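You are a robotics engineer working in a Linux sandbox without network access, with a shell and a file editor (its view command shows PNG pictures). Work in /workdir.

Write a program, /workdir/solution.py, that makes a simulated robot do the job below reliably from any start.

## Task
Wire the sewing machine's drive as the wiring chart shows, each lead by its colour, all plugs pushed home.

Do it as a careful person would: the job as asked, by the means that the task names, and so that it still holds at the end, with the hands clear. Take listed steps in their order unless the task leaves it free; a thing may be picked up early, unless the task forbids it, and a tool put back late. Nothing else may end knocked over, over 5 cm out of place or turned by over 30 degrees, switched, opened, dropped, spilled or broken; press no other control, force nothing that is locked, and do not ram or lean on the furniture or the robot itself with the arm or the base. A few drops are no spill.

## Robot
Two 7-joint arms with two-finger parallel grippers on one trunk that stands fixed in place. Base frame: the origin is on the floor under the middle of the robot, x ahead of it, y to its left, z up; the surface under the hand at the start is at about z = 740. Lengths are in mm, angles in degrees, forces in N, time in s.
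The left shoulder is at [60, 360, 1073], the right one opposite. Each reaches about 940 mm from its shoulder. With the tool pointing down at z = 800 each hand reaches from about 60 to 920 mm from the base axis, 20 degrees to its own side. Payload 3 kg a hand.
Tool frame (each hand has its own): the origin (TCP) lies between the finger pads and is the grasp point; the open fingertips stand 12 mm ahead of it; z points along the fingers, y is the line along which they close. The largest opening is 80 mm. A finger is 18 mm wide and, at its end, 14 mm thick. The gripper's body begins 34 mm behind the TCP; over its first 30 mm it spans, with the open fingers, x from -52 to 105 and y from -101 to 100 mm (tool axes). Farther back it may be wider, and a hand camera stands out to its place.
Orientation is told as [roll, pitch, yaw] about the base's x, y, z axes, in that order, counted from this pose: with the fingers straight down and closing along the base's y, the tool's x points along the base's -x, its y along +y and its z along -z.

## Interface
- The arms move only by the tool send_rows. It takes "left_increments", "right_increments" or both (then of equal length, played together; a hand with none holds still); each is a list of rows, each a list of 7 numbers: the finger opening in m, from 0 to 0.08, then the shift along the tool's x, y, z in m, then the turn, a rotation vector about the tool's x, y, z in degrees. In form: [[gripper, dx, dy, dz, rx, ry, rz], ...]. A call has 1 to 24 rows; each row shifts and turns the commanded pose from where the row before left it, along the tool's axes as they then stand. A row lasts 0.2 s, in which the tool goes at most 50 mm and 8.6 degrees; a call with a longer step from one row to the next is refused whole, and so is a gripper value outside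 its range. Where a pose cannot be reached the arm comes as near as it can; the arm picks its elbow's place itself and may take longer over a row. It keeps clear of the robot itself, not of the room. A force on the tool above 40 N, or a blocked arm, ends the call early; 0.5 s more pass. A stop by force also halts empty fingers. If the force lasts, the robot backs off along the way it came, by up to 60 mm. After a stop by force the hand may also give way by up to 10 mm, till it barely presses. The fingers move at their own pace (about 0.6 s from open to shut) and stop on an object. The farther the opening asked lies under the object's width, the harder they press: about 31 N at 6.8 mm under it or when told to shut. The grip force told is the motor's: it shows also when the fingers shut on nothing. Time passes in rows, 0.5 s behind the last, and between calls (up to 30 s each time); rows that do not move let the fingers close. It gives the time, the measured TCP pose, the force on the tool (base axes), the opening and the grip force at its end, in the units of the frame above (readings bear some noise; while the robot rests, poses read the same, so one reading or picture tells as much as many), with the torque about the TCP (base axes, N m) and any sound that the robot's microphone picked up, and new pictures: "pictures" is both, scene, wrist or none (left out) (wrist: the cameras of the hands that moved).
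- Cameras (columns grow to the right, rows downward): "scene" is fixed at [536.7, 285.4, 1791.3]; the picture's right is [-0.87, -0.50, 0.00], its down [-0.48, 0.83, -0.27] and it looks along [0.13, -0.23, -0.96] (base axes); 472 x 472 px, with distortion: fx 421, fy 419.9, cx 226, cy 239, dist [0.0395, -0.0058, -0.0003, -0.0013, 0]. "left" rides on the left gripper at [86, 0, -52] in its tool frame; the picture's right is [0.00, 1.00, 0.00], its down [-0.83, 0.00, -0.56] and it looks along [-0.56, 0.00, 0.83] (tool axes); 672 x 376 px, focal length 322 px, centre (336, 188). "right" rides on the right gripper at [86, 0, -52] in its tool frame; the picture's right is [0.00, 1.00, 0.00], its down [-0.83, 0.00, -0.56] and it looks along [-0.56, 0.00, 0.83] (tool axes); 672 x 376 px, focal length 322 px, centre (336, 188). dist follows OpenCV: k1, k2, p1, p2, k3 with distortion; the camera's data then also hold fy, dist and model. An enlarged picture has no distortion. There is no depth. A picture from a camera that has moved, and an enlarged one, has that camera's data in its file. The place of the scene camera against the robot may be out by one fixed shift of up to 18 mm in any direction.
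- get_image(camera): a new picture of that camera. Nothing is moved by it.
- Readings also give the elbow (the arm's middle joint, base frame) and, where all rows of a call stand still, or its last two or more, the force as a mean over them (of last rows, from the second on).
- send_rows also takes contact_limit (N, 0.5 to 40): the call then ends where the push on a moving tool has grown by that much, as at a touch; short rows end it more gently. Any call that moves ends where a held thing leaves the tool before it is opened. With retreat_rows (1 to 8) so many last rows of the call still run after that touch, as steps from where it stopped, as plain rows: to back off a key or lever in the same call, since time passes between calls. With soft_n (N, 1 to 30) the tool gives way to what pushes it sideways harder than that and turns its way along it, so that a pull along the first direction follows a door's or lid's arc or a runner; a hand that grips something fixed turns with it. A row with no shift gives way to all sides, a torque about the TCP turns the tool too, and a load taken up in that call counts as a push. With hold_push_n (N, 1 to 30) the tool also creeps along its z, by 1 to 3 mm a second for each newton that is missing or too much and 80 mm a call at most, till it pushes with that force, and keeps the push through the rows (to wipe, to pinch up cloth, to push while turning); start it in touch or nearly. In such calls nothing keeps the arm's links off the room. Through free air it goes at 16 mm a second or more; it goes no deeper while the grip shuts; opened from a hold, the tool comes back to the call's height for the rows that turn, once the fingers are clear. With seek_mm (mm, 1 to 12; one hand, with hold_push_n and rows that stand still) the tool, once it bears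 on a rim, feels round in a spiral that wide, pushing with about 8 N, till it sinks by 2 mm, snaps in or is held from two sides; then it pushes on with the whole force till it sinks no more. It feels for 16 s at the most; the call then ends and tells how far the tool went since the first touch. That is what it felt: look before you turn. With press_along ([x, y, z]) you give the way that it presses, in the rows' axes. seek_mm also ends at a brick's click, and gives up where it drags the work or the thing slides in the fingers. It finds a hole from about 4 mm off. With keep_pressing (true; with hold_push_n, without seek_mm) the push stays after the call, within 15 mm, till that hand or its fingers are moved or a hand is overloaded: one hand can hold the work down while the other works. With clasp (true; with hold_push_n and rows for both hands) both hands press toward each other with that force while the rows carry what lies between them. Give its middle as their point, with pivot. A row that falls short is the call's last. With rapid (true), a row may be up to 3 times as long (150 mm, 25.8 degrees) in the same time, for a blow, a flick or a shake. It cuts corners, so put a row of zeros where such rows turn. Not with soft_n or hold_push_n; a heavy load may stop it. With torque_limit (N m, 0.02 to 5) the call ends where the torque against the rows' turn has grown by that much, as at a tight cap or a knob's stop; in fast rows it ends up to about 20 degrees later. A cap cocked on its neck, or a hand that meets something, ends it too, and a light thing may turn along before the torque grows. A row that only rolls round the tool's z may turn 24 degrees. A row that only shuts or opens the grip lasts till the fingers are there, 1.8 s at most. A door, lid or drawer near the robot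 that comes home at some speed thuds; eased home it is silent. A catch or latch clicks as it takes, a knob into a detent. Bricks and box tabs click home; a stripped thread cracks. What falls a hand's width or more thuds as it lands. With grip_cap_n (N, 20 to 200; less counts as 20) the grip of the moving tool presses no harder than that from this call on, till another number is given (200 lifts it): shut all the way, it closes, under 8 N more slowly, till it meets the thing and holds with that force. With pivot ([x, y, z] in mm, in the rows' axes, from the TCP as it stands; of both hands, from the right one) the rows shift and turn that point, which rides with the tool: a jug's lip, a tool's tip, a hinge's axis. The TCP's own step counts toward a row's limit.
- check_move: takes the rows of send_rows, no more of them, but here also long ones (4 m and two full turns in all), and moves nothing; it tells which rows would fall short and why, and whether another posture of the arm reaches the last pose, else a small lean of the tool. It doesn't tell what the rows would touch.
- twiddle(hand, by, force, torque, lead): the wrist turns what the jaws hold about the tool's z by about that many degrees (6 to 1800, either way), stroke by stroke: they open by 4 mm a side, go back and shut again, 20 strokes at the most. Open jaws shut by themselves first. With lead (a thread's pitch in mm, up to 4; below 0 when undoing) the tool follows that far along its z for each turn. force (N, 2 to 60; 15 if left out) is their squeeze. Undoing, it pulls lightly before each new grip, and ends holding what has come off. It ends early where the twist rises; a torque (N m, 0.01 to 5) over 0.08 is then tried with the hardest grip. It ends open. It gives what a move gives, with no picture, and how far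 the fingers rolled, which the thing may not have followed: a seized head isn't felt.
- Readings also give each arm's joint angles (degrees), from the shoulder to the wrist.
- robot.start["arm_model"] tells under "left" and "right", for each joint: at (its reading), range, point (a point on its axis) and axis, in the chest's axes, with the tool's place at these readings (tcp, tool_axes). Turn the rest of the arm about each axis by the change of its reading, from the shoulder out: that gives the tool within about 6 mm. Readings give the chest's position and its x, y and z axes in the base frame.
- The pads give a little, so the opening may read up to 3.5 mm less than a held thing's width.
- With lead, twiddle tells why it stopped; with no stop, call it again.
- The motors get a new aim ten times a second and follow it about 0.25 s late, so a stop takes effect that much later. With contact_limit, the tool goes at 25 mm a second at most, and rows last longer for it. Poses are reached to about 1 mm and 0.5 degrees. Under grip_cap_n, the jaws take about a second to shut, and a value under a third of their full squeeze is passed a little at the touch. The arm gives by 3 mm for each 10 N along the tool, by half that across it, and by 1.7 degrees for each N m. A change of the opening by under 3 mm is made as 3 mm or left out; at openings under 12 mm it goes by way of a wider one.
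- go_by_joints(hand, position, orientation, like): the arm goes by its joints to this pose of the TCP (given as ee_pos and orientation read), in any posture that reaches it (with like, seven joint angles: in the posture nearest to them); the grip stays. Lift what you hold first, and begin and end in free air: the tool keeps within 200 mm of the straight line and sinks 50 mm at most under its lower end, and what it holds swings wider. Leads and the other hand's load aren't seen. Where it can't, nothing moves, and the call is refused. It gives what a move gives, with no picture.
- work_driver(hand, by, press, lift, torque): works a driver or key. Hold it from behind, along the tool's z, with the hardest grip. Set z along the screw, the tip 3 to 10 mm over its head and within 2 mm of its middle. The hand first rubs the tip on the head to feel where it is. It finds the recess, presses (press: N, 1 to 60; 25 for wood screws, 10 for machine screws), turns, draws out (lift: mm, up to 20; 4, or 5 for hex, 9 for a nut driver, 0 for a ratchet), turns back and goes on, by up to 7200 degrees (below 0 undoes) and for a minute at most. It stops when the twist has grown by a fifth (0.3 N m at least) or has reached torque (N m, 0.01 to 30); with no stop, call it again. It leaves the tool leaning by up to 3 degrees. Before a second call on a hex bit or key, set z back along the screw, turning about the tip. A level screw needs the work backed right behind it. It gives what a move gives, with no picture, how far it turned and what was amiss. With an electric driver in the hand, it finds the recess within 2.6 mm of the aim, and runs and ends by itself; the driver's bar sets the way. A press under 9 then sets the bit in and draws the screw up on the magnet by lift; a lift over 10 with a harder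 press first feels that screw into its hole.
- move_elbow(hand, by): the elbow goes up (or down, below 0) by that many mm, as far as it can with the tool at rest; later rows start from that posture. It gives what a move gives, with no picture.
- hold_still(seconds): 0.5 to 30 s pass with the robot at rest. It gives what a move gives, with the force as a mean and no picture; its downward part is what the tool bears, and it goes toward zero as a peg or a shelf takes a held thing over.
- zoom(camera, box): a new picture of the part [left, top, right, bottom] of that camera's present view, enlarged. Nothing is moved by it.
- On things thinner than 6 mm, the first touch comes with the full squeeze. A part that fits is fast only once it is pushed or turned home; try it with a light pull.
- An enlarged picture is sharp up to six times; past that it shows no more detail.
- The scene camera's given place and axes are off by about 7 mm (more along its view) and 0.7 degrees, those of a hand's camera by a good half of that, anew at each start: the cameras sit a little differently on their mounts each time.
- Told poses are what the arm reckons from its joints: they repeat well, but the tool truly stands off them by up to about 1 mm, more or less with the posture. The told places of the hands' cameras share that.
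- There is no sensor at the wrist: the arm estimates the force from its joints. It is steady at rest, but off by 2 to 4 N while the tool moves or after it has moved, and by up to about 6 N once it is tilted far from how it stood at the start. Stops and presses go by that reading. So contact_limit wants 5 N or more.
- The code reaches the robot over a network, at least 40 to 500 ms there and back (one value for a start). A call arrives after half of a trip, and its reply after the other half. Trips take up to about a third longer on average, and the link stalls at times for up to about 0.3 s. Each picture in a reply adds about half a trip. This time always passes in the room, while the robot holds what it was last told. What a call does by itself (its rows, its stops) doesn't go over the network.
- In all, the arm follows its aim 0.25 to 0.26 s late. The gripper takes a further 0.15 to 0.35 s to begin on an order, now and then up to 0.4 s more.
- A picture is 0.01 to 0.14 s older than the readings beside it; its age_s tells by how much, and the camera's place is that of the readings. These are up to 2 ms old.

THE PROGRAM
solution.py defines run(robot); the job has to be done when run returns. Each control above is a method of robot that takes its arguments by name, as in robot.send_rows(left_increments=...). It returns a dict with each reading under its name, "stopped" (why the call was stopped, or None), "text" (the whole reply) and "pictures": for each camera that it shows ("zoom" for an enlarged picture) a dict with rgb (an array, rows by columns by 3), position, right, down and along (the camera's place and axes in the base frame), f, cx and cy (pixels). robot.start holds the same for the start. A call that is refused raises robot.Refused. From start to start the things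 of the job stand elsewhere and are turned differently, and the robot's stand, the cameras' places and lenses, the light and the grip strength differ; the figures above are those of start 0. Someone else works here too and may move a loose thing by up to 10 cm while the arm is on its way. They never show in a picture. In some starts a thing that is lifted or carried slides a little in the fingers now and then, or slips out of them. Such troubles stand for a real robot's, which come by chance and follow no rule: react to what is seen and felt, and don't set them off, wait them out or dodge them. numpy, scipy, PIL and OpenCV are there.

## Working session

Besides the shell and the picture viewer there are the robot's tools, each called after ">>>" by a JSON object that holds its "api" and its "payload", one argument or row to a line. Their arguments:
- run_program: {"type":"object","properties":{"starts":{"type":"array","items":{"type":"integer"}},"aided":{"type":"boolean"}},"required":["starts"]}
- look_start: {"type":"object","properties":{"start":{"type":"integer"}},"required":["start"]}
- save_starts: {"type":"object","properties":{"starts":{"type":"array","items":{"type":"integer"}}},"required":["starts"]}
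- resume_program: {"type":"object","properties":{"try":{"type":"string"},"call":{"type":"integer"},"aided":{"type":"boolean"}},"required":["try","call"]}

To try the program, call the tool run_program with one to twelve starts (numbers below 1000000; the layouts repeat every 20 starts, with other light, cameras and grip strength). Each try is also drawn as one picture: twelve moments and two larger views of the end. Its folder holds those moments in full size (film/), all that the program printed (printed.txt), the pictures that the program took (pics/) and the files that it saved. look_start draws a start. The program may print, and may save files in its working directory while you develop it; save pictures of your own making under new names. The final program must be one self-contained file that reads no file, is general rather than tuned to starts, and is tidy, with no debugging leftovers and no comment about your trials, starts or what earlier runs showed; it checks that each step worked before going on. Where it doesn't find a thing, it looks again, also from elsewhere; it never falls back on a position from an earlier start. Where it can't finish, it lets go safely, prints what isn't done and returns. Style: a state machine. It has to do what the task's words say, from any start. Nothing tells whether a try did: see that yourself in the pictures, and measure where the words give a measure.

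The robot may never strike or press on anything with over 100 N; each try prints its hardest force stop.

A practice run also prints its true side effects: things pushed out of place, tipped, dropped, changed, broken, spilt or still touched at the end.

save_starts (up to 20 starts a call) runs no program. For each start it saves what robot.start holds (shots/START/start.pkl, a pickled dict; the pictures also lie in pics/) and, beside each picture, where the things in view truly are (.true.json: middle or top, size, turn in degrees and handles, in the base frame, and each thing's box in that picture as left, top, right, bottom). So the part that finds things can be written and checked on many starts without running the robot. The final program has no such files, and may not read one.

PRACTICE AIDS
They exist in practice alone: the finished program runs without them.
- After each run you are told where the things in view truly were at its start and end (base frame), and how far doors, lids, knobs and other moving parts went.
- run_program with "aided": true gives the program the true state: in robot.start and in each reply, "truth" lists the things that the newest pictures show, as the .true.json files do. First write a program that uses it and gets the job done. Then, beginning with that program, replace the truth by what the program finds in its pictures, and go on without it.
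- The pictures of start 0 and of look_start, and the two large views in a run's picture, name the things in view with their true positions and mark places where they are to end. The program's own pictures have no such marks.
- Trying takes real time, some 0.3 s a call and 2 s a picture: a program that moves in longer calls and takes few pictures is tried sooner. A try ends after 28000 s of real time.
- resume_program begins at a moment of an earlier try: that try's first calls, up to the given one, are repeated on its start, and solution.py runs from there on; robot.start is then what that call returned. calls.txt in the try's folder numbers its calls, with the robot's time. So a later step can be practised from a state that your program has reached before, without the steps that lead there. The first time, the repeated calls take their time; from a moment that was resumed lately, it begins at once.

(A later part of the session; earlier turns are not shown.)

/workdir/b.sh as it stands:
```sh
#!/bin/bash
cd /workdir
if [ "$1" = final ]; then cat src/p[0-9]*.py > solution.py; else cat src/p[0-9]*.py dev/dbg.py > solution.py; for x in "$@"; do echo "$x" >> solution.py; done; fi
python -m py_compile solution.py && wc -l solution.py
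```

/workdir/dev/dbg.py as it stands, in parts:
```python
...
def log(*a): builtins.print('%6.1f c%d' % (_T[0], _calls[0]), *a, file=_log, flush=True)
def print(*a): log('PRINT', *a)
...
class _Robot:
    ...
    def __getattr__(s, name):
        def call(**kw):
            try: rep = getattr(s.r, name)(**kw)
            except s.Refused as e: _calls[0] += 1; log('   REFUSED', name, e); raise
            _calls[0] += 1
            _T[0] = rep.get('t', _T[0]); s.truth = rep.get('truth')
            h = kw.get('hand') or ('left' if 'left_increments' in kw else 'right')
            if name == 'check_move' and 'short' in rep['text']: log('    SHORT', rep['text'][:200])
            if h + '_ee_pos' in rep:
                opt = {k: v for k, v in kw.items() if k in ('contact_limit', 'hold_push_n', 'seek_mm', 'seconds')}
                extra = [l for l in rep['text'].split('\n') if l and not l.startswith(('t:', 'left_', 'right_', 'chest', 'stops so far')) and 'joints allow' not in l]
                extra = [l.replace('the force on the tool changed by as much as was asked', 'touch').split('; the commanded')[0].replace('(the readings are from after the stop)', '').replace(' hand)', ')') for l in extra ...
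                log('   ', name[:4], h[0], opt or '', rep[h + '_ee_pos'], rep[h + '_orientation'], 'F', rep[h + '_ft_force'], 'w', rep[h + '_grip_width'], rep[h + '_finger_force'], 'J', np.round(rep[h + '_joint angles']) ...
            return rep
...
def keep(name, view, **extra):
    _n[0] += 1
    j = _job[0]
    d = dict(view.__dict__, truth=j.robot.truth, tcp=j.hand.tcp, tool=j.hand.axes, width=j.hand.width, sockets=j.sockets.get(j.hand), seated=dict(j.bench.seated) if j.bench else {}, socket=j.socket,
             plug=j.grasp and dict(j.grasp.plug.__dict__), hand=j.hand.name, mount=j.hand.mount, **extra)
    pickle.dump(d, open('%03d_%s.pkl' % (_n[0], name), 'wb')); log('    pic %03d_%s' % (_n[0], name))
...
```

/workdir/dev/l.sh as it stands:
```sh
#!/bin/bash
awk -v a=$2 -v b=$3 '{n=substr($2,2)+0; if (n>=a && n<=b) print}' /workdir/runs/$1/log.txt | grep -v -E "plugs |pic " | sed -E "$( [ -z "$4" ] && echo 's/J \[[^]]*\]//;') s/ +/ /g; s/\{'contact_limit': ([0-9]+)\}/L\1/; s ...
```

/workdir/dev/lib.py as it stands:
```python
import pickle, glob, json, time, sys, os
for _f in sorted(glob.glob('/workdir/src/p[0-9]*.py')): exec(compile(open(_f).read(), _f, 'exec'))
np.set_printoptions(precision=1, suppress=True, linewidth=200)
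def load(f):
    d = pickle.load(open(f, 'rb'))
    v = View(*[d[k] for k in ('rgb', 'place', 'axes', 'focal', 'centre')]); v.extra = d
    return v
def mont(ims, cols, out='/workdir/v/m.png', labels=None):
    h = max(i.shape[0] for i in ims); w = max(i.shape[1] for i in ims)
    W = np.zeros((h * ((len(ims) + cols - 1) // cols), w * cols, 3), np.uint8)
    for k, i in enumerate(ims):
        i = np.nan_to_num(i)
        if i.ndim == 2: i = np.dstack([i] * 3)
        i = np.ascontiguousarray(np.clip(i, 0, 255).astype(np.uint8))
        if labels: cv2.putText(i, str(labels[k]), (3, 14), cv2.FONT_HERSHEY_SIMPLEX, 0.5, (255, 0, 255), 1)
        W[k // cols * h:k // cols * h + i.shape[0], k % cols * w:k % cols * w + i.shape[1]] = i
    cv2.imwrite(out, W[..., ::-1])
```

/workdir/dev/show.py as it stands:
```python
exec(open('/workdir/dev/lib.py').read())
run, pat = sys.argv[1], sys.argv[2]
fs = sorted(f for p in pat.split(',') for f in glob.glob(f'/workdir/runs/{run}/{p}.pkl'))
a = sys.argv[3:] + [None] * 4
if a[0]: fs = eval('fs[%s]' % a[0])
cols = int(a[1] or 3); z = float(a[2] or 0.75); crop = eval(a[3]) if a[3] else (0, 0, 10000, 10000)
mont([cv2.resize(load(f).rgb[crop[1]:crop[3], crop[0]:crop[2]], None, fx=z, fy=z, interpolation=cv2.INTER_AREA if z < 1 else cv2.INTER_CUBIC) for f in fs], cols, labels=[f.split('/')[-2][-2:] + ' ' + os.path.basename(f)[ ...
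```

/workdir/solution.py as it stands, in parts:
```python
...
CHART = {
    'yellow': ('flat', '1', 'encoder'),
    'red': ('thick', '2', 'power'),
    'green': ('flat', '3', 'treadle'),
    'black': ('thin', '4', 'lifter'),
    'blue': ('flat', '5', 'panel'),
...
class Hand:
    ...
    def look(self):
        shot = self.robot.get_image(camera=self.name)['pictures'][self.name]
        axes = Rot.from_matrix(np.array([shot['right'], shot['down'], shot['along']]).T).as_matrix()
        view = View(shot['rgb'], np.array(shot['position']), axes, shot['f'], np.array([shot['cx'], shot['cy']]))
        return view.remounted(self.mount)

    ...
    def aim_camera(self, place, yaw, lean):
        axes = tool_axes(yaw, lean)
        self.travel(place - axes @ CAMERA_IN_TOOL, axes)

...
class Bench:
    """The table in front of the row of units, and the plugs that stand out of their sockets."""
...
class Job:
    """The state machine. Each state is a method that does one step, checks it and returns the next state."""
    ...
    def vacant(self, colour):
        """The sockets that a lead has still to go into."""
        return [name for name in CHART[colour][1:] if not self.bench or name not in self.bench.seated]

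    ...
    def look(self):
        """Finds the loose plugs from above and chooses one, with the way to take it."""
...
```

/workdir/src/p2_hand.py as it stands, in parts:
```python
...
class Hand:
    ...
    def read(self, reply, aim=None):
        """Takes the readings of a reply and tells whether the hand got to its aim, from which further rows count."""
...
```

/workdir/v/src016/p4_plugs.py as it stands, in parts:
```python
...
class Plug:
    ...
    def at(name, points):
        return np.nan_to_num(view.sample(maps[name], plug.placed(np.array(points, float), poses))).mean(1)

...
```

```bash
cd /workdir && python dev/s.py '018_start[035]' | sed -E 's/( !!c[0-9]+ rise: HELD( <[^>]*>)?){3,}/ RISE-HELD…/; s/ \|E n1 [0-9.]+ \|P n[0-9] [0-9.]+ snap/ ok/' | cut -c1-200
```

```text
== 018_start0
F 746 Y 100
20 c14 blue d77 y-74 66°  sk-15 op35 c3.3 None |w16.5 |to d233 y26 66° c6.2
69 c34 blue d34 y-93 54°  sk-38 op43 c2.8 panel <c42 left the tool> !!c42 take: the right fingers were stopped as they shut
103 c51 blue d75 y-58 59°  sk-15 op35 c1.4 panel |w16.5 |h10.0 ok
186 c99 red d82 y59 -110° BODY sk128 ln10 op66 c7.2 None |w17.3 |to d170 y52 100° c4.7
226 c119 red d48 y42 -95° BODY sk112 ln10 op66 c8.7 None |w41.3 |to d143 y56 18° c3.7
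266 c139 red d136 y61 -90°  op26 c0.8 power |w17.0 |h6.5 |E n2 5.3(1.3,2.1) |P n15 5.8(1.2,2.1) |behind -41.9(0.3,1.8) snap
364 c199 blue d229 y32 100°  sk8 op29 c1.0 5 |w16.2 |h9.3 ok
435 c236 red d192 y82 -74° BODY sk-142 ln10 op42 c7.9 None |w17.3 |to d163 y44 -254° c2.8
476 c255 red d165 y61 -80°  op24 c0.4 2 |w17.0 |h7.2 |E n1 5.2 |P n17 8.6 |behind -42.1(-0.1,3.2) snap
560 c315 black d137 y-18 76°  sk-8 op23 c1.0 lifter |w11.6 |h10.2 ok
628 c352 yellow d137 y135 -85°  op25 RUN22 c2.9 encoder |w16.5 |h10.4 ok
694 c391 black d181 y-25 73°  sk8 op27 c1.2 4 |w11.9 |h8.7 ok
757 c429 yellow d173 y131 -67°  op51 c2.4 1 |w16.7 !!c448 carry: HELD
808 c457 yellow d80 y98 9°  sk8 op29 c0.9 1 |w16.2 |h10.5 ok
870 c496 white d249 y-125 72°  sk8 op25 RUN34 c6.3 6 |w4.3 dz1.8 |to d230 y-42 57° c5.2
917 c519 green d249 y99 -99°  op29 RUN34 c8.0 3 !!c531 take: the fingers missed the green plug
955 c538 green d256 y63 -100° BODY sk112 op66 c9.3 None |w41.3 |to d233 y184 -2° c7.7
996 c559 green d210 y150 -114°  sk38 op39 c3.0 3 <c566 left the tool> !!c566 take: the left fingers were stopped as they shut
1027 c575 green d232 y181 -102°  sk15 op31 c1.8 3 |w17.3 |h6.5 ok RISE-HELD…
1110 c628 green d70 y-19 -60°  sk30 op43 c7.1 treadle |w16.5 !!c643 carry: HELD !!c651 rise: HELD
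1159 c657 green d122 y28 -15°  op23 c2.6 treadle !!c660 approach: the green moved
1176 c666 green d122 y28 -12°  sk-22 op35 c4.2 treadle |w14.0 dz2.6 |topple take |w3.2 dz5.2 !!c692 move_aside: HELD
1237 c704 green d77 y-6 -19°  op47 c4.5 treadle |w16.2 !!c719 carry: HELD RISE-HELD… !!c781 finish: the left hand has no free way to [ 350. 480. 1080.] !!c781 not done: the green lead is not in the so
== 018_start3
F 645 Y 100
19 c14 blue d99 y-173 110° BODY sk-52 op54 c5.9 None |w16.2 |to d143 y-227 110° c3.2
56 c34 blue d66 y-163 93° BODY sk-68 ln10 op66 c7.1 None |w30.1 |to d100 y-162 25° c1.7
89 c53 blue d98 y-164 99°  sk-38 op43 c2.8 panel |w16.1 |h16.8 |E n1 7. |P n6 12.5(1.3,0.4) snap
166 c102 red d76 y165 -89° BODY sk52 ln10 op60 c6.1 None |w17.2 |to d118 y278 -89° c4.9
206 c121 red d63 y246 -85°  sk45 op52 c5.4 power |w16.6 |h21.3 ok
268 c161 blue d150 y-208 109°  sk-15 op35 c2.7 5 |w16.0 dz4.1 |h13.0 ok
333 c200 red d119 y201 -49°  op48 c2.1 2 |w16.8 |h10.2 ok
402 c242 white d227 y7 85°  op19 c0.3 6 |w11.5 |h8.4 ok
464 c279 yellow d52 y-182 -89° BODY sk68 ln10 op60 c10.2 None <c287 left the tool> !!c287 take: the left fingers were stopped as they shut
498 c297 yellow d14 y-137 -79° CORD sk15 op18 c15.1 None |w2.0 |to d159 y-3 -49° c10.3
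537 c317 yellow d51 y-166 -44°  sk30 op43 c4.2 1 !!c325 take: met yellow plug
562 c332 yellow d51 y-166 -45°  sk30 op39 c8.3 1 !!c340 take: met yellow plug
589 c347 yellow d51 y-166 -46°  sk30 op39 c12.3 1 !!c355 take: met yellow plug
613 c361 yellow d51 y-166 -46°  sk30 op39 c16.3 1 |w16.2 dz1.1 |h8.0 ok
687 c401 white d241 y38 149°  op19 c0.3 lamp |w11.8 |h7.1 ok
762 c438 green d233 y173 -82°  sk8 op29 RUN34 c5.3 3 REF |w5.6 |to d227 y106 -67° c4.4
813 c466 black d161 y-222 18°  op31 c2.4 lifter !!c473 take: met black plug
839 c480 black d161 y-222 18°  sk-22 op43 c3.1 lifter |w11.2 dz2.6 |h10.5 |E n1 3.6 |P n15 16.5 snap RISE-HELD… !!c597 finish: the right hand has no free way to [ 350. -480. 1080.] !!c597 not done: th
== 018_start5
F 645 Y 50
20 c13 blue d98 y-102 89°  op35 c5.0 None |w16.3 |to d123 y-232 89° c5.4
64 c32 blue d63 y-104 93° BODY sk-68 ln10 op60 c7.3 None |w16.3 |to d92 y-152 48° c5.0
100 c52 blue d85 y-139 89°  sk-38 op43 c3.8 panel |w16.3 |h8.6 ok
192 c100 yellow d82 y74 -81° BODY sk52 ln10 op54 c5.4 None <c108 left the tool> !!c108 take: the left fingers were stopped as they shut
225 c117 yellow d98 y63 -63°  op25 c1.1 None |w16.3 |to d229 y10 -63° c3.6
266 c137 yellow d44 y75 -52°  sk30 ln26 op39 c4.3 encoder |w16.3 |h7.4 ok
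341 c176 blue d146 y-189 90°  op25 c0.7 5 |w16.0 dz3.6 |h11.1 ok
409 c215 yellow d227 y1 -75°  op23 c2.9 1 |w16.3 dz3.5 |h9.4 ok
484 c256 black d143 y-86 82°  sk-8 op21 c2.0 lifter |w12.2 !!c271 carry: HELD
526 c280 black d111 y-138 58°  sk-8 op23 c0.9 lifter |w11.8 |h8.4 ok
596 c319 green d169 y83 -70°  op29 RUN34 c8.7 3 |w6.1 dz1.4 !!c335 move_aside: HELD
642 c345 green d138 y70 -28°  sk45 op51 c7.1 treadle |w30.1 dz3.7 <c356 left the tool> |to d100 y142 18° c2.1
695 c371 black d182 y-105 68°  op19 c0.3 4 |w11.5 |h9.5 ok
759 c407 green d137 y67 -29° BODY sk45 ln10 op66 c6.3 None <c415 left the tool> !!c415 take: the left fingers were stopped as they shut
794 c424 green d128 y64 -8°  op39 c2.8 treadle |w18.2 |to d125 y126 -8° c1.6
840 c447 white d274 y-135 65°  sk-8 op25 RUN34 c6.7 6 |w10.6 dz3.8 |to d172 y-174 65° c9.0
897 c476 green d110 y118 -2°  op39 c1.1 treadle |w16.3 |h8.7 ok RISE-HELD… !!c589 finish: the left hand has no free way to [ 350. 480. 1080.] !!c589 not done: the red lead is not in the socket 2 !!c58
```

```bash
cd /workdir && ls runs/018_start0/film runs/018_start0/pics | head -30; python - <<'E'
exec(open('/workdir/dev/lib.py').read())
from PIL import Image
ims=[]
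for k in (0,3,5):
    fs=sorted(glob.glob(f'runs/018_start{k}/film/*'))
    for f in fs[-2:]:
        im=np.array(Image.open(f).convert('RGB')); print(f,im.shape); ims.append(cv2.resize(im,(640,int(640*im.shape[0]/im.shape[1])),interpolation=cv2.INTER_AREA))
mont([ims[i] for i in (0,2,4,1,3,5)],3)
E
```

```text
runs/018_start0/film:
00_0s.png
01_41s.png
02_101s.png
03_147s.png
04_205s.png
05_296s.png
06_470s.png
07_657s.png
08_812s.png
09_952s.png
10_1174s.png
11_1325s.png

runs/018_start0/pics:
000_left.json
000_left.png
000_right.json
000_right.png
000_scene.json
000_scene.png
003_right.json
003_right.png
008_right.json
008_right.png
011_right.json
011_right.png
013_right.json
013_right.png
017_right.json
runs/018_start0/film/10_1174s.png (400, 640, 3)
runs/018_start0/film/11_1325s.png (400, 640, 3)
runs/018_start3/film/10_825s.png (400, 640, 3)
runs/018_start3/film/11_957s.png (400, 640, 3)
runs/018_start5/film/10_928s.png (400, 640, 3)
runs/018_start5/film/11_1039s.png (400, 640, 3)
```

View /workdir/v/m.png

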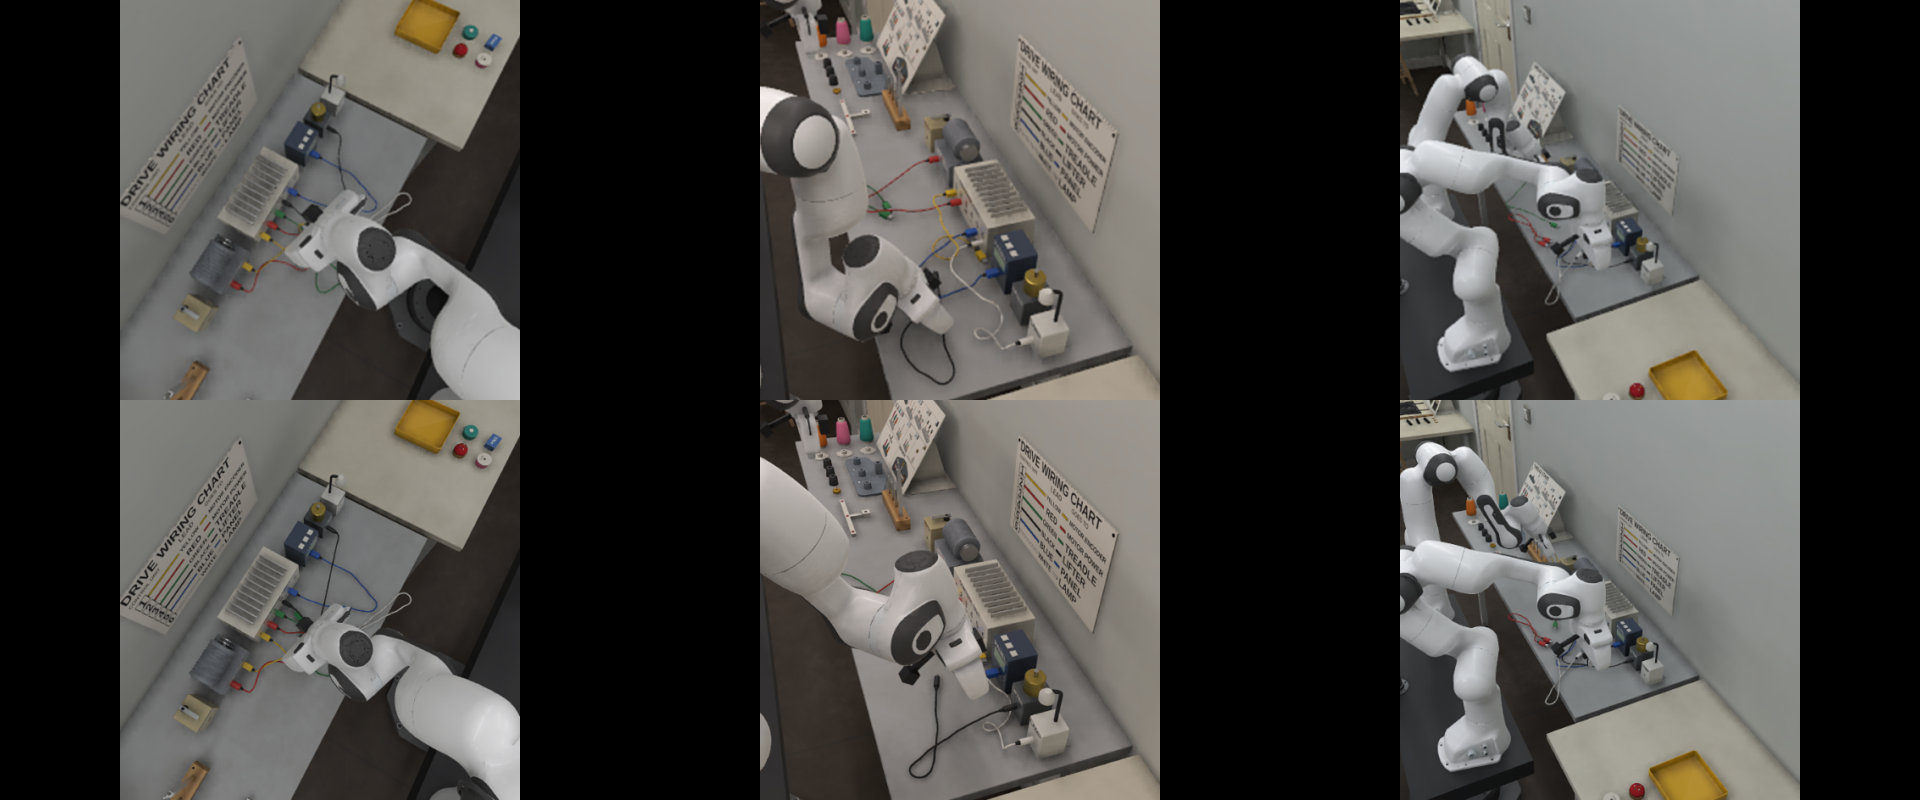

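```bash
cd /workdir && dev/l.sh 018_start3 486 540 | cut -c1-150 | grep -v STATE; grep -n -m3 "rise: the" runs/018_start5/log.txt | cut -c1-100;  grep -n  "rise: the" runs/018_start0/log.txt | cut -c1-100 | head -8; cat dev/r2.py | head -30
```

```text
c486 r L8 [477.2 -120.6 755.8] [0.1 -29.9 -4.8] F [1.2 1.2 2.3] w 42.8 0.1 
c487 r [476.9 -120.0 758.0] [0.3 -30.0 -4.8] F [1.1 2.2 8.5] w 11.2 41.4 
c487 NOTE took w 11.2 dz 2.6 carry
c489 r L10 [474.2 -121.0 794.9] [0.2 -30.0 -4.7] F [1.8 0.1 -1.9] w 11.2 40.8 
c491 r L10 [474.1 -120.9 818.3] [0.2 -30.0 -4.7] F [2.6 0.6 -0.4] w 11.0 40.8 
c493 r L10 [566.2 -198.1 818.2] [-0.1 -30.0 0.0] F [-0.4 1.6 -0.1] w 11.0 41.5 
c494 go_b r [565.9 -198.5 818.8] [-0.2 -30.0 -0.1] F [-0.6 0.5 -1.8] w 11.0 40.2 
c496 r L10 [597.7 -198.4 807.5] [-0.2 -30.0 0.0] F [-0.8 0.4 1.2] w 11.0 41.6 
c498 r L10 [600.9 -198.3 793.4] [-0.2 -30.0 -0.1] F [0.0 2.2 0.7] w 11.0 41.2 
c499 r L5 [611.3 -197.9 793.4] [-0.2 -30.0 0.0] F [-1.1 1.4 0.9] w 11.0 41.2 row 12 : touch
c500 r [606.7 -198.6 794.0] [-0.2 -30.0 -0.1] F [1.5 1.7 -0.3] w 11.0 40.6 
c501 r [606.4 -198.6 786.0] [-0.1 -30.1 -0.1] F [1.3 0.8 0.2] w 11.0 41.2 
c502 r [608.6 -199.2 785.2] [-0.2 -30.0 -0.1] F [1.4 1.6 -0.4] w 11.0 41.1 
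c502 NOTE face hold 10.5 enter
c503 r L8 [614.9 -198.9 784.9] [-0.2 -29.7 0.1] F [1.0 0.9 -1.2] w 11.5 41.2 row 13 : touch
c503 NOTE enter n1 [ 3.6 -0.3 -0.3] 
c504 r [614.9 -199.0 784.8] [0.1 -29.9 0.2] F [-5.0 1.8 -0.2] w 11.5 41.1 
c505 r [615.7 -198.5 785.0] [0.0 -29.7 0.2] F [-10.3 1.9 -0.4] w 11.5 40.9 
c506 r [616.2 -198.5 784.6] [-0.1 -29.4 0.3] F [-15.8 0.4 0.5] w 11.5 41.0 
c507 r [616.7 -198.3 783.9] [-0.1 -29.1 0.4] F [-20.3 2.1 1.1] w 11.5 41.6 
c508 r [616.9 -198.2 783.7] [-0.2 -29.0 0.5] F [-22.9 2.2 0.5] w 11.5 41.2 
c509 r [617.9 -198.1 783.7] [-0.3 -28.7 0.5] F [-24.2 1.7 -0.9] w 11.5 41.1 
c510 r [618.7 -197.9 783.4] [-0.3 -28.8 0.5] F [-23.4 1.4 -0.7] w 11.5 41.5 
c511 r [619.3 -198.0 783.6] [-0.3 -28.7 0.5] F [-23.6 2.6 -0.9] w 11.5 40.8 
c512 r [620.9 -198.1 783.2] [-0.3 -28.8 0.5] F [-24.0 0.9 0.7] w 11.5 41.3 
c513 r [620.9 -198.1 783.2] [-0.3 -28.7 0.5] F [-22.7 2.2 -1.3] w 11.5 41.4 
c514 r [621.8 -197.9 783.3] [-0.4 -28.7 0.5] F [-24.6 0.4 -1.1] w 11.5 40.9 
c515 r [622.7 -197.9 783.5] [-0.4 -28.7 0.6] F [-25.9 2.3 -1.5] w 11.6 41.4 
c516 r [628.2 -198.0 785.9] [-0.2 -29.1 0.3] F [-14.2 3.8 -0.1] w 11.6 40.9 heard: snap
c517 r [628.0 -198.0 785.9] [0.0 -29.6 0.3] F [-4.7 4.3 -2.2] w 11.5 41.3 
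c518 r [627.8 -198.0 785.8] [-0.1 -29.6 0.4] F [0.4 1.8 -0.9] w 18.5 0.2 
c518 NOTE push_home n15 [16.5 0.6 0.6] snap
c520 r L10 [626.6 -199.1 826.9] [-0.3 -30.0 0.1] F [-0.1 3.7 -1.8] w 18.7 0.5 
c522 r L10 [569.6 -197.5 909.2] [0.1 -29.9 0.2] F [2.4 2.7 -3.2] w 19.0 1.6 row 6 : touch
c523 r L7 [568.5 -198.1 911.3] [-0.1 -29.7 0.5] F [2.5 5.3 -4.6] w 19.0 1.5 row 3 : touch
c523 PRINT rise: the right hand is held up at [ 568. -198. 911.]
c525 r L10 [568.1 -197.2 914.5] [-0.5 -29.6 0.8] F [2.0 6.2 -7.4] w 19.1 2.0 row 2 : touch
c526 r L7 [568.2 -197.5 914.5] [-0.5 -29.4 0.6] F [0.9 5.2 -9.2] w 19.1 3.0 row 3 : touch
c526 PRINT rise: the right hand is held up at [ 568. -198. 914.]
c528 r L10 [566.5 -194.6 917.6] [-1.0 -29.1 1.1] F [2.8 6.3 -7.7] w 19.2 2.7 row 2 : touch
c529 r L7 [565.7 -193.9 918.0] [-1.1 -28.8 1.3] F [3.1 5.6 -9.0] w 19.2 3.1 row 3 : touch
c529 PRINT rise: the right hand is held up at [ 566. -194. 918.]
c531 r L10 [564.2 -192.1 919.9] [-1.5 -28.5 1.6] F [3.9 6.5 -10.2] w 19.2 2.5 row 1 : touch
c532 r L7 [563.6 -191.6 920.3] [-1.8 -28.4 1.7] F [1.8 6.5 -9.0] w 19.2 2.6 row 3 : touch
c532 PRINT rise: the right hand is held up at [ 564. -192. 920.]
c534 r L10 [563.2 -191.0 922.9] [-1.8 -28.2 1.6] F [3.5 7.3 -11.1] w 19.3 3.2 row 2 : touch
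c535 r L7 [562.6 -189.6 923.4] [-1.7 -28.1 2.0] F [1.4 7.6 -9.9] w 19.2 3.2 row 3 : touch
c535 PRINT rise: the right hand is held up at [ 563. -190. 923.]
c537 r L10 [560.2 -186.5 925.8] [-2.3 -27.4 2.8] F [3.7 5.9 -12.1] w 19.3 3.5 row 2 : touch
c538 r L7 [558.7 -185.8 926.0] [-2.4 -27.3 2.8] F [3.8 7.3 -12.7] w 19.3 3.0 row 3 : touch
c538 PRINT rise: the right hand is held up at [ 559. -186. 926.]
c540 r L10 [557.3 -183.8 927.2] [-2.8 -26.7 3.3] F [2.7 7.0 -10.5] w 19.3 3.3 row 1 : touch
615: 955.7 c509 PRINT rise: the left hand is held up at [623. 415. 807.]
620: 958.9 c512 PRINT rise: the left hand is held up at [622. 415. 810.]
625: 961.9 c515 PRINT rise: the left hand is held up at [619. 414. 812.]
730:1090.8 c613 PRINT rise: the left hand is held up at [680. 133. 886.]
735:1094.5 c616 PRINT rise: the left hand is held up at [677. 144. 902.]
740:1097.9 c619 PRINT rise: the left hand is held up at [676. 156. 914.]
780:1149.9 c651 PRINT rise: the left hand is held up at [616. 138. 859.]
876:1273.9 c728 PRINT rise: the left hand is held up at [613. 140. 822.]
881:1276.9 c731 PRINT rise: the left hand is held up at [615. 139. 830.]
886:1279.9 c734 PRINT rise: the left hand is held up at [618. 137. 836.]
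891:1282.8 c737 PRINT rise: the left hand is held up at [619. 137. 840.]
def run(robot):
    L, R = Hand(robot, 'left'), Hand(robot, 'right')
    R.park()
    for h in (L, R):
        n = h.name[0]
        h.aim_camera(np.array([330., 60 * h.side, 940]), 0, 25)
        v = h.look(); keep(n + '_wide', v)
        m, s = camera_shift(v)
        c, s = find_control_unit(v.remounted(np.r_[m, 0, 0, 0]))
        h.obstacles = h.obstacles + [(np.array([c[0] - 5, -1e4, 0]), np.array([1e4, 1e4, 925]))]
        for i, d in enumerate((60, 210, 340)):
            h.aim_camera(c + [-170, d * h.side, 55], 0, 30); keep(n + '_close%d' % i, h.look(), c=c)
        for i, (yaw, lean, off) in enumerate([(-40, 20, [-190, 150, 120]), (40, 20, [-190, -150, 120])][::h.side]):
            try:
                h.aim_camera(c + off, yaw, lean); keep(n + '_side%d' % i, h.look())
            except Trouble as e: print(e)
        h.aim_camera(c + [-200, 150 * h.side, 306], 0, -20); keep(n + '_over', h.look())
        h.park()
```

```bash
cd /workdir && python - <<'E'
s=open('dev/dbg.py').read()
s=s.replace("'F', rep[h + '_ft_force'], 'w'","'F', rep[h + '_ft_force'], *(('T', rep[h + '_ft_torque']) if rep['stopped'] else ()), 'w'")
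s=s.replace("def run(robot):\n    j = _job[0] = Job(_Robot(robot))\n","def run(robot):\n    pickle.dump({k: robot.start[k] for k in ('arm_model', 'chest position')}, open('model.pk', 'wb'))\n    j = _job[0] = Job(_Robot(robot))\n")
s=s.replace("hand=j.hand.name, mount=j.hand.mount,","hand=j.hand.name, mount=j.hand.mount, call=_calls[0],")
open('dev/dbg.py','w').write(s)
E
cat > dev/mkres.py <<'E'
# usage: mkres.py RUN CALL bodyfile : builds solution.py that resumes with the job's state; bodyfile defines go(j)
import sys,re,pickle,glob,os,subprocess,numpy as np
run,call,body=sys.argv[1],int(sys.argv[2]),open(sys.argv[3]).read()
d='/workdir/runs/'+run
m=pickle.load(open(d+'/model.pk' if os.path.exists(d+'/model.pk') else '/workdir/shots/%s/start.pkl'%run.split('start')[1],'rb'))
model={k:m[k] for k in ('arm_model','chest position')}
sockets={};mounts={};seated={};hand='right'
for l in open(d+'/log.txt'):
    w=l.split()
    if len(w)<3 or not w[1].startswith('c'): continue
    if int(w[1][1:])>call: break
    if w[2]=='STATE': hand=w[4]
    if w[2]=='pic':
        p=pickle.load(open(d+'/'+w[3]+'.pkl','rb'))
        if p['sockets']: sockets[p['hand']]={k:v.tolist() for k,v in p['sockets'].items()}; mounts[p['hand']]=p['mount'].tolist()
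        seated={k:v.tolist() for k,v in p['seated'].items()}; sock=p['socket']
    if w[2]=='NOTE' and w[3]=='push_home': seated[sock]=sockets[hand][sock]
subprocess.run(['/workdir/b.sh'])
open('/workdir/solution.py','a').write(f'''
{body}
def run(robot):
    r = _Robot(robot); r.start = dict(robot.start, **{model!r})
    j = _job[0] = Job(r)
    if {hand!r} == 'left': j.hand, j.other = j.other, j.hand
    for h in j.hand, j.other:
        if h.name in {sockets!r}:
            j.sockets[h] = {{k: np.array(v) for k, v in {sockets!r}[h.name].items()}}; h.mount = np.array({mounts!r}[h.name])
        h.opening = 0 if r.start[h.name + '_finger_force'] > 15 else h.width
    j.bench = j.hand.bench = j.other.bench = Bench(np.mean([j.sockets[j.hand][n] for n in '123456'], 0))
    j.bench.seated = {{k: np.array(v) for k, v in {seated!r}.items()}}
    try: go(j)
    except Exception: log(traceback.format_exc()); builtins.print(traceback.format_exc()[-300:])
def run_from(j, state):
    j.survey, first = state, j.survey
    def once():
        j.survey = first; return state()
    once.__name__ = state.__name__; j.survey = once; j.run()
    builtins.print('END t=%d' % _T[0], 'vacant', [n for c in CHART for n in j.vacant(c)], 'troubles', j.troubles)
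def spy(j, target, place):
    o = j.other; d = target - place
    yaw = np.degrees(np.arctan2(d[1], d[0])); lean = np.degrees(np.arctan2(np.hypot(d[0], d[1]), -d[2])) - 34
    o.aim_camera(place, yaw, lean); return o.look()
''')
E
cat > dev/g.py <<'E'
def go(j):
    h=j.hand; h.look(); t=h.tcp
    j.robot.hold_still(seconds=0.5)
    for off in ([-250,330,120],[-330,200,60]):
        try: spy(j,t+[-40,0,30],t+np.array(off)*[1,-h.side,1])
        except Trouble as e: print(e)
E
python dev/mkres.py 018_start3 523 dev/g.py; sed -n '520,526p' runs/018_start3/calls.txt | cut -c1-150
```

```text
1371 solution.py
520 889.6 s check_move
521 894.6 s send_rows
522 895.8 s send_rows
523 895.9 s check_move
524 897.1 s send_rows
525 898.2 s send_rows
526 898.3 s check_move
```

>>> {"api": "resume_program", "payload": {
  "try": "018_start3",
  "call": 523
}}

```text
start 3: the program ran to its end; ended at 907 s after 9 calls; force stops 0; side effects: drive blue lead is still touched; picture: runs/019_start3/film.png
truly, at the start (base frame, mm): red lead middle [573.0, 408.0, 743.0]; red plug middle [606.0, 267.0, 749.0], turned 6.0 degrees; red plug middle [570.0, 264.0, 749.0], turned 6.0 degrees; yellow lead middle [505.0, 235.0, 743.0]; yellow plug middle [565.0, 104.0, 747.0], turned 17.0 degrees; yellow plug middle [531.0, 93.0, 747.0], turned 17.0 degrees; green lead middle [415.0, 423.0, 743.0]; green plug middle [437.0, 280.0, 747.0], turned 1.0 degrees; green plug middle [401.0, 279.0, 747.0], turned 1.0 degrees; blue lead middle [585.0, -205.0, 743.0]; blue plug middle [578.0, -59.0, 747.0], turned 19.0 degrees; blue plug middle [544.0, -70.0, 747.0], turned 19.0 degrees; black lead middle [451.0, -147.0, 744.0]; black plug middle [498.0, -8.0, 746.0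], turned -14.0 degrees; black plug middle [465.0, -10.0, 746.0], turned -12.0 degrees; white lead middle [423.0, -38.0, 743.0]
truly, at the end (base frame, mm): red lead middle [498.0, 247.0, 759.0]; red plug middle [632.0, 355.0, 774.0], turned 90.0 degrees; yellow lead middle [578.0, 69.0, 761.0]; yellow plug middle [635.0, -17.0, 747.0], turned 9.0 degrees; yellow plug middle [632.0, 197.0, 774.0], turned 90.0 degrees; green lead middle [393.0, 334.0, 743.0]; green plug middle [465.0, 223.0, 747.0], turned 11.0 degrees; green plug middle [454.0, 197.0, 747.0], turned 34.0 degrees; blue lead middle [571.0, -108.0, 810.0]; blue plug middle [632.0, -98.0, 775.0], turned -87.0 degrees; blue plug middle [632.0, 41.0, 774.0], turned -89.0 degrees; black lead middle [481.0, -203.0, 749.0]; black plug middle [631.0, -198.0, 774.0], turned -90.0 degrees; white lead middle [596.0, -158.0, 767.0]; white plug middle [630.0, -285.0, 774.0], turned -90.0 degrees; white plug middle [631.0, 3.0, 774.0], turned -89.0 degrees
```

```bash
cd /workdir && cat runs/019_start3/log.txt | cut -c1-170 | head -20; python dev/show.py 019_start3 '*' ':' 2 1.0
```

```text
   0.0 c1     pic 001_
 895.6 c2     hold r {'seconds': 0.5} [589.6, -193.3, 870.5] [-1.1, -29.3, 1.6] F [1.6, 5.3, -5.8] w 19.1 2.0 J [ 54  22 -35 142  -5  -8  28] 
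 898.1 c3     go_b l  [371.7, 266.0, 1045.6] [-3.0, -24.1, -31.0] F [2.8, 0.6, -0.9] w 10.6 0.0 J [ 34 -58 -27 174 -20  40  -4] 
 900.4 c4     go_b l  [393.3, 52.9, 1011.0] [-0.3, -43.0, -57.2] F [2.8, 0.9, -1.5] w 10.6 0.1 J [ 81 -22 -44 167  -6 -11 -18] 
 900.4 c5     pic 002_
 903.0 c6     go_b l  [365.3, 3.1, 987.9] [-1.9, -33.3, -41.8] F [2.6, 2.0, 0.9] w 10.6 0.0 J [ 69 -12 -29 156 -57   3  52] 
 904.4 c7     go_b l  [351.7, -22.6, 976.8] [-6.3, -26.5, -34.5] F [2.8, 2.1, -0.2] w 10.6 0.2 J [ 92 -12 -46 154 -42  10  49] 
 906.7 c8     go_b l  [338.1, -47.4, 965.3] [-0.1, -51.0, -34.5] F [1.1, 0.0, -0.6] w 10.6 0.0 J [148  29 -84 161   4 -27  37] 
 906.7 c9     pic 003_
```

View /workdir/v/m.png

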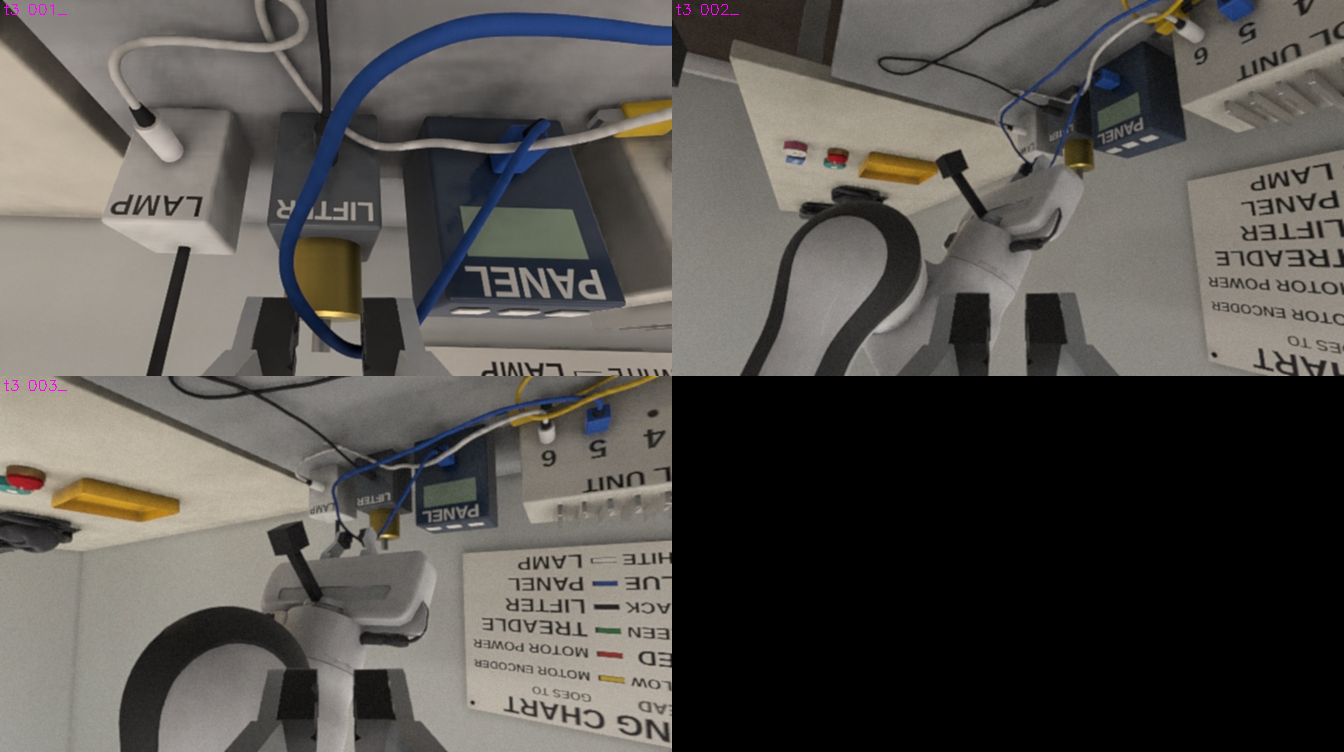

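```bash
cd /workdir && dev/l.sh 018_start5 476 530 | cut -c1-150 | grep -v STATE | awk 'NR<14 || NR>22' | head -34; grep -E "^50[6-9] |^510 " runs/018_start5/calls.txt; python dev/mkres.py 018_start5 509 dev/g.py
```

```text
c476 grasp green(535.7 168.6 -2 m0.66) BEHIND (527 169 -2) sk0 ln30 op39 c1.1 treadle cpu 1.2
c477 go_b l [526.3 168.2 865.2] [-0.1 -30.2 -2.0] F [1.2 0.7 -1.0] w 25.3 0.1 
c478 l [526.2 168.7 814.9] [-0.1 -30.2 -2.0] F [0.9 1.4 0.0] w 39.4 0.1 
c481 l L10 [527.1 168.8 800.4] [-0.1 -30.2 -2.0] F [1.5 0.2 0.2] w 39.4 0.1 
c482 l L8 [527.1 169.1 755.3] [-0.1 -30.2 -2.0] F [0.7 0.1 0.8] w 39.4 0.1 
c483 l [526.8 169.0 755.3] [-0.1 -30.2 -2.0] F [1.2 0.1 0.1] w 16.3 30.8 
c483 NOTE took w 16.3 dz -0.1 carry
c485 l L10 [523.4 169.2 794.6] [-0.1 -30.1 -2.0] F [2.2 0.9 -1.7] w 16.3 31.5 
c487 l L10 [505.7 169.1 815.1] [-0.1 -30.2 -1.9] F [1.8 0.3 -0.9] w 16.3 31.1 
c489 l L10 [563.4 411.6 814.2] [0.2 -30.1 -0.4] F [2.9 -7.7 -1.9] w 16.3 31.1 
c490 l L7 [563.3 413.8 815.6] [-0.1 -29.8 0.0] F [3.0 -10.2 -1.9] w 16.3 31.5 
c491 go_b l [563.4 413.0 814.7] [0.1 -29.7 -0.2] F [2.3 -5.4 -2.2] w 16.3 31.1 
c493 l L10 [595.4 414.3 804.9] [0.0 -29.8 0.0] F [0.4 -1.0 -2.0] w 16.3 30.6 
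c502 l [618.4 414.8 782.4] [0.0 -29.6 0.0] F [-9.9 0.2 1.3] w 16.3 31.3 
c503 l [620.3 414.9 782.7] [-0.1 -29.3 0.0] F [-10.7 -1.1 -0.5] w 16.3 31.0 
c504 l [622.6 415.0 782.6] [0.0 -29.3 0.0] F [-10.3 -0.8 -1.2] w 16.3 30.9 heard: snap
c505 l [623.4 415.1 782.6] [0.0 -29.5 0.0] F [-4.2 -0.1 -2.3] w 16.3 31.2 
c506 l [623.2 415.1 782.4] [0.0 -29.5 0.0] F [0.4 0.5 -1.8] w 23.4 0.5 
c506 NOTE push_home n6 [12.8 0.4 -0. ] snap
c508 l L10 [622.0 414.7 804.4] [0.1 -29.6 -0.3] F [-0.3 -0.2 -5.0] w 23.4 0.1 row 3 : touch
c509 l L7 [623.1 415.0 807.1] [0.4 -29.8 -0.3] F [-1.5 -1.0 -5.9] w 23.7 1.2 row 4 : touch
c509 PRINT rise: the left hand is held up at [623. 415. 807.]
c511 l L10 [622.4 415.4 809.8] [0.7 -29.7 -0.7] F [-2.5 -2.0 -9.3] w 23.7 1.3 row 2 : touch
c512 l L7 [621.9 414.7 810.3] [0.3 -30.0 -0.3] F [-2.2 0.3 -8.6] w 23.4 0.7 row 4 : touch
c512 PRINT rise: the left hand is held up at [622. 415. 810.]
c514 l L10 [620.3 415.1 812.2] [0.6 -29.5 -0.6] F [0.1 -1.7 -7.8] w 23.7 1.3 row 2 : touch
c515 l L7 [618.7 414.5 812.4] [0.5 -29.6 -0.7] F [-0.6 -0.4 -7.0] w 23.7 1.3 row 4 : touch
c515 PRINT rise: the left hand is held up at [619. 414. 812.]
c517 l L10 [619.2 415.9 811.7] [0.8 -29.1 -0.9] F [-0.9 -2.5 -6.8] w 23.7 1.8 row 1 : touch
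c518 l L7 [619.9 414.9 811.6] [0.5 -29.4 -0.7] F [-0.8 -1.4 -6.4] w 23.7 1.0 row 3 : touch
c518 PRINT rise: the left hand is held up at [620. 415. 812.]
c520 l L10 [617.7 415.2 811.8] [0.7 -29.6 -0.6] F [0.9 -2.5 -6.3] w 23.7 1.6 row 1 : touch
c521 l L7 [616.8 415.1 811.7] [0.9 -29.4 -0.7] F [-0.3 -0.8 -5.7] w 23.7 0.5 row 3 : touch
c521 PRINT rise: the left hand is held up at [617. 415. 812.]
506 951.8 s send_rows
507 952.0 s check_move
508 954.1 s send_rows
509 955.7 s send_rows
510 955.9 s check_move
1371 solution.py
```

>>> {"api": "resume_program", "payload": {
  "try": "018_start5",
  "call": 509
}}

```text
start 5: the program ran to its end; ended at 966 s after 8 calls; force stops 0; side effects: drive yellow lead is still touched; picture: runs/020_start5/film.png
truly, at the start (base frame, mm): red lead middle [556.0, 190.0, 748.0]; red plug middle [524.0, 68.0, 749.0], turned 3.0 degrees; red plug middle [488.0, 67.0, 749.0], turned 3.0 degrees; yellow lead middle [559.0, 268.0, 743.0]; yellow plug middle [599.0, 129.0, 747.0], turned 9.0 degrees; yellow plug middle [563.0, 124.0, 747.0], turned 9.0 degrees; green lead middle [482.0, 279.0, 743.0]; green plug middle [514.0, 138.0, 747.0], turned 5.0 degrees; green plug middle [478.0, 135.0, 747.0], turned 5.0 degrees; blue lead middle [563.0, -194.0, 743.0]; blue plug middle [582.0, -51.0, 747.0], turned 0.0 degrees; blue plug middle [546.0, -51.0, 747.0], turned 0.0 degrees; black lead middle [463.0, -173.0, 743.0]; black plug middle [502.0, -36.0, 746.0], turned -9.0 degrees; black plug middle [466.0, -31.0, 746.0], turned -9.0 degrees; white lead middle [344.0, -228.0, 728.0]
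truly, at the end (base frame, mm): red lead middle [373.0, 140.0, 745.0]; red plug middle [412.0, 16.0, 749.0], turned 32.0 degrees; red plug middle [388.0, 3.0, 749.0], turned 37.0 degrees; yellow lead middle [609.0, 306.0, 790.0]; yellow plug middle [632.0, 246.0, 774.0], turned 87.0 degrees; yellow plug middle [631.0, 149.0, 775.0], turned 87.0 degrees; green lead middle [463.0, 312.0, 750.0]; green plug middle [632.0, 414.0, 775.0], turned 93.0 degrees; green plug middle [472.0, 99.0, 747.0], turned 13.0 degrees; blue lead middle [498.0, -107.0, 756.0]; blue plug middle [631.0, -147.0, 774.0], turned -89.0 degrees; blue plug middle [631.0, -9.0, 774.0], turned -87.0 degrees; black lead middle [510.0, -110.0, 753.0]; black plug middle [631.0, -248.0, 774.0], turned -91.0 degrees; black plug middle [630.0, 31.0, 774.0], turned -90.0 degrees; white lead middle [369.0, -202.0, 741.0]
```

```bash
cd /workdir && python dev/mkres.py 018_start0 613 dev/g.py
```

```text
1371 solution.py
```

>>> {"api": "resume_program", "payload": {
  "try": "018_start0",
  "call": 613
}}

```text
start 0: the program ran to its end; ended at 1104 s after 8 calls; force stops 0; side effects: drive yellow lead is still touched; picture: runs/021_start0/film.png
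truly, at the start (base frame, mm): red lead middle [710.0, 291.0, 743.0]; red plug middle [697.0, 145.0, 749.0], turned -23.0 degrees; red plug middle [664.0, 159.0, 749.0], turned -23.0 degrees; yellow lead middle [574.0, 377.0, 744.0]; yellow plug middle [609.0, 234.0, 747.0], turned 8.0 degrees; yellow plug middle [573.0, 235.0, 747.0], turned 5.0 degrees; green lead middle [541.0, 336.0, 743.0]; green plug middle [532.0, 192.0, 747.0], turned -9.0 degrees; green plug middle [497.0, 199.0, 747.0], turned -9.0 degrees; blue lead middle [617.0, -113.0, 744.0]; blue plug middle [700.0, 0.0, 747.0], turned -24.0 degrees; blue plug middle [668.0, 28.0, 747.0], turned -28.0 degrees; black lead middle [601.0, -60.0, 744.0]; black plug middle [609.0, 80.0, 746.0], turned 6.0 degrees; black plug middle [573.0, 81.0, 746.0], turned 1.0 degrees; white lead middle [481.0, -168.0, 743.0]
truly, at the end (base frame, mm): red lead middle [656.0, 222.0, 771.0]; red plug middle [732.0, 355.0, 774.0], turned 91.0 degrees; red plug middle [732.0, 159.0, 774.0], turned -93.0 degrees; yellow lead middle [685.0, 185.0, 832.0]; yellow plug middle [731.0, 294.0, 775.0], turned 93.0 degrees; yellow plug middle [732.0, 198.0, 774.0], turned 90.0 degrees; green lead middle [583.0, 148.0, 749.0]; green plug middle [676.0, 80.0, 747.0], turned 29.0 degrees; green plug middle [732.0, 120.0, 774.0], turned 90.0 degrees; blue lead middle [596.0, -42.0, 752.0]; blue plug middle [732.0, -96.0, 774.0], turned -90.0 degrees; blue plug middle [732.0, 42.0, 774.0], turned -89.0 degrees; black lead middle [615.0, -55.0, 754.0]; black plug middle [731.0, -198.0, 774.0], turned -90.0 degrees; black plug middle [731.0, 81.0, 774.0], turned -90.0 degrees; white lead middle [468.0, -36.0, 741.0]
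```

```bash
cd /workdir && grep -h hold runs/02[01]_*/log.txt | cut -c1-150; python dev/show.py '02[01]_*' '*' ':' 3 0.85
```

```text
 957.2 c2     hold r {'seconds': 0.5} [350.3, -480.2, 1080.2] [-0.1, 0.1, 0.0] F [-0.4, 0.6, 1.1] w 19.8 0.1 J [-23 -44   1 156   0  68 -23] 
1092.2 c2     hold r {'seconds': 0.5} [350.6, -479.6, 1080.2] [0.1, 0.0, 0.0] F [0.8, 3.7, -0.3] w 14.0 0.0 J [-23 -44   0 156   0  68 -23] 
```

View /workdir/v/m.png

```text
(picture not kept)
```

```bash
cd /workdir; cat > dev/at.py <<'E'
# usage: at.py RUN:CALL[:n] ... : the last n (2) pictures before each call
exec(open('/workdir/dev/lib.py').read())
ims=[];labels=[];cols=int(os.environ.get('C',3));z=float(os.environ.get('Z',0.85))
for a in sys.argv[1:]:
    p=a.split(':'); run=glob.glob('/workdir/runs/'+p[0].replace('_','_start') if 'start' not in p[0] else '/workdir/runs/'+p[0])[0]; n=int(p[2]) if len(p)>2 else 2
    pics=[(l.split()[3],l.split()[1]) for l in open(run+'/log.txt') if ' pic ' in l and int(l.split()[1][1:])<=int(p[1])][-n:]
    for f,c in pics:
        ims.append(cv2.resize(load(f'{run}/{f}.pkl').rgb[::-1,::-1],None,fx=z,fy=z,interpolation=cv2.INTER_AREA)); labels.append(f'{p[0]} {c} {f[4:]}')
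mont(ims,cols,labels=labels)
E
C=2 Z=1 python dev/at.py 018_3:486 018_5:482 018_0:585
```

```text
(no output)
```

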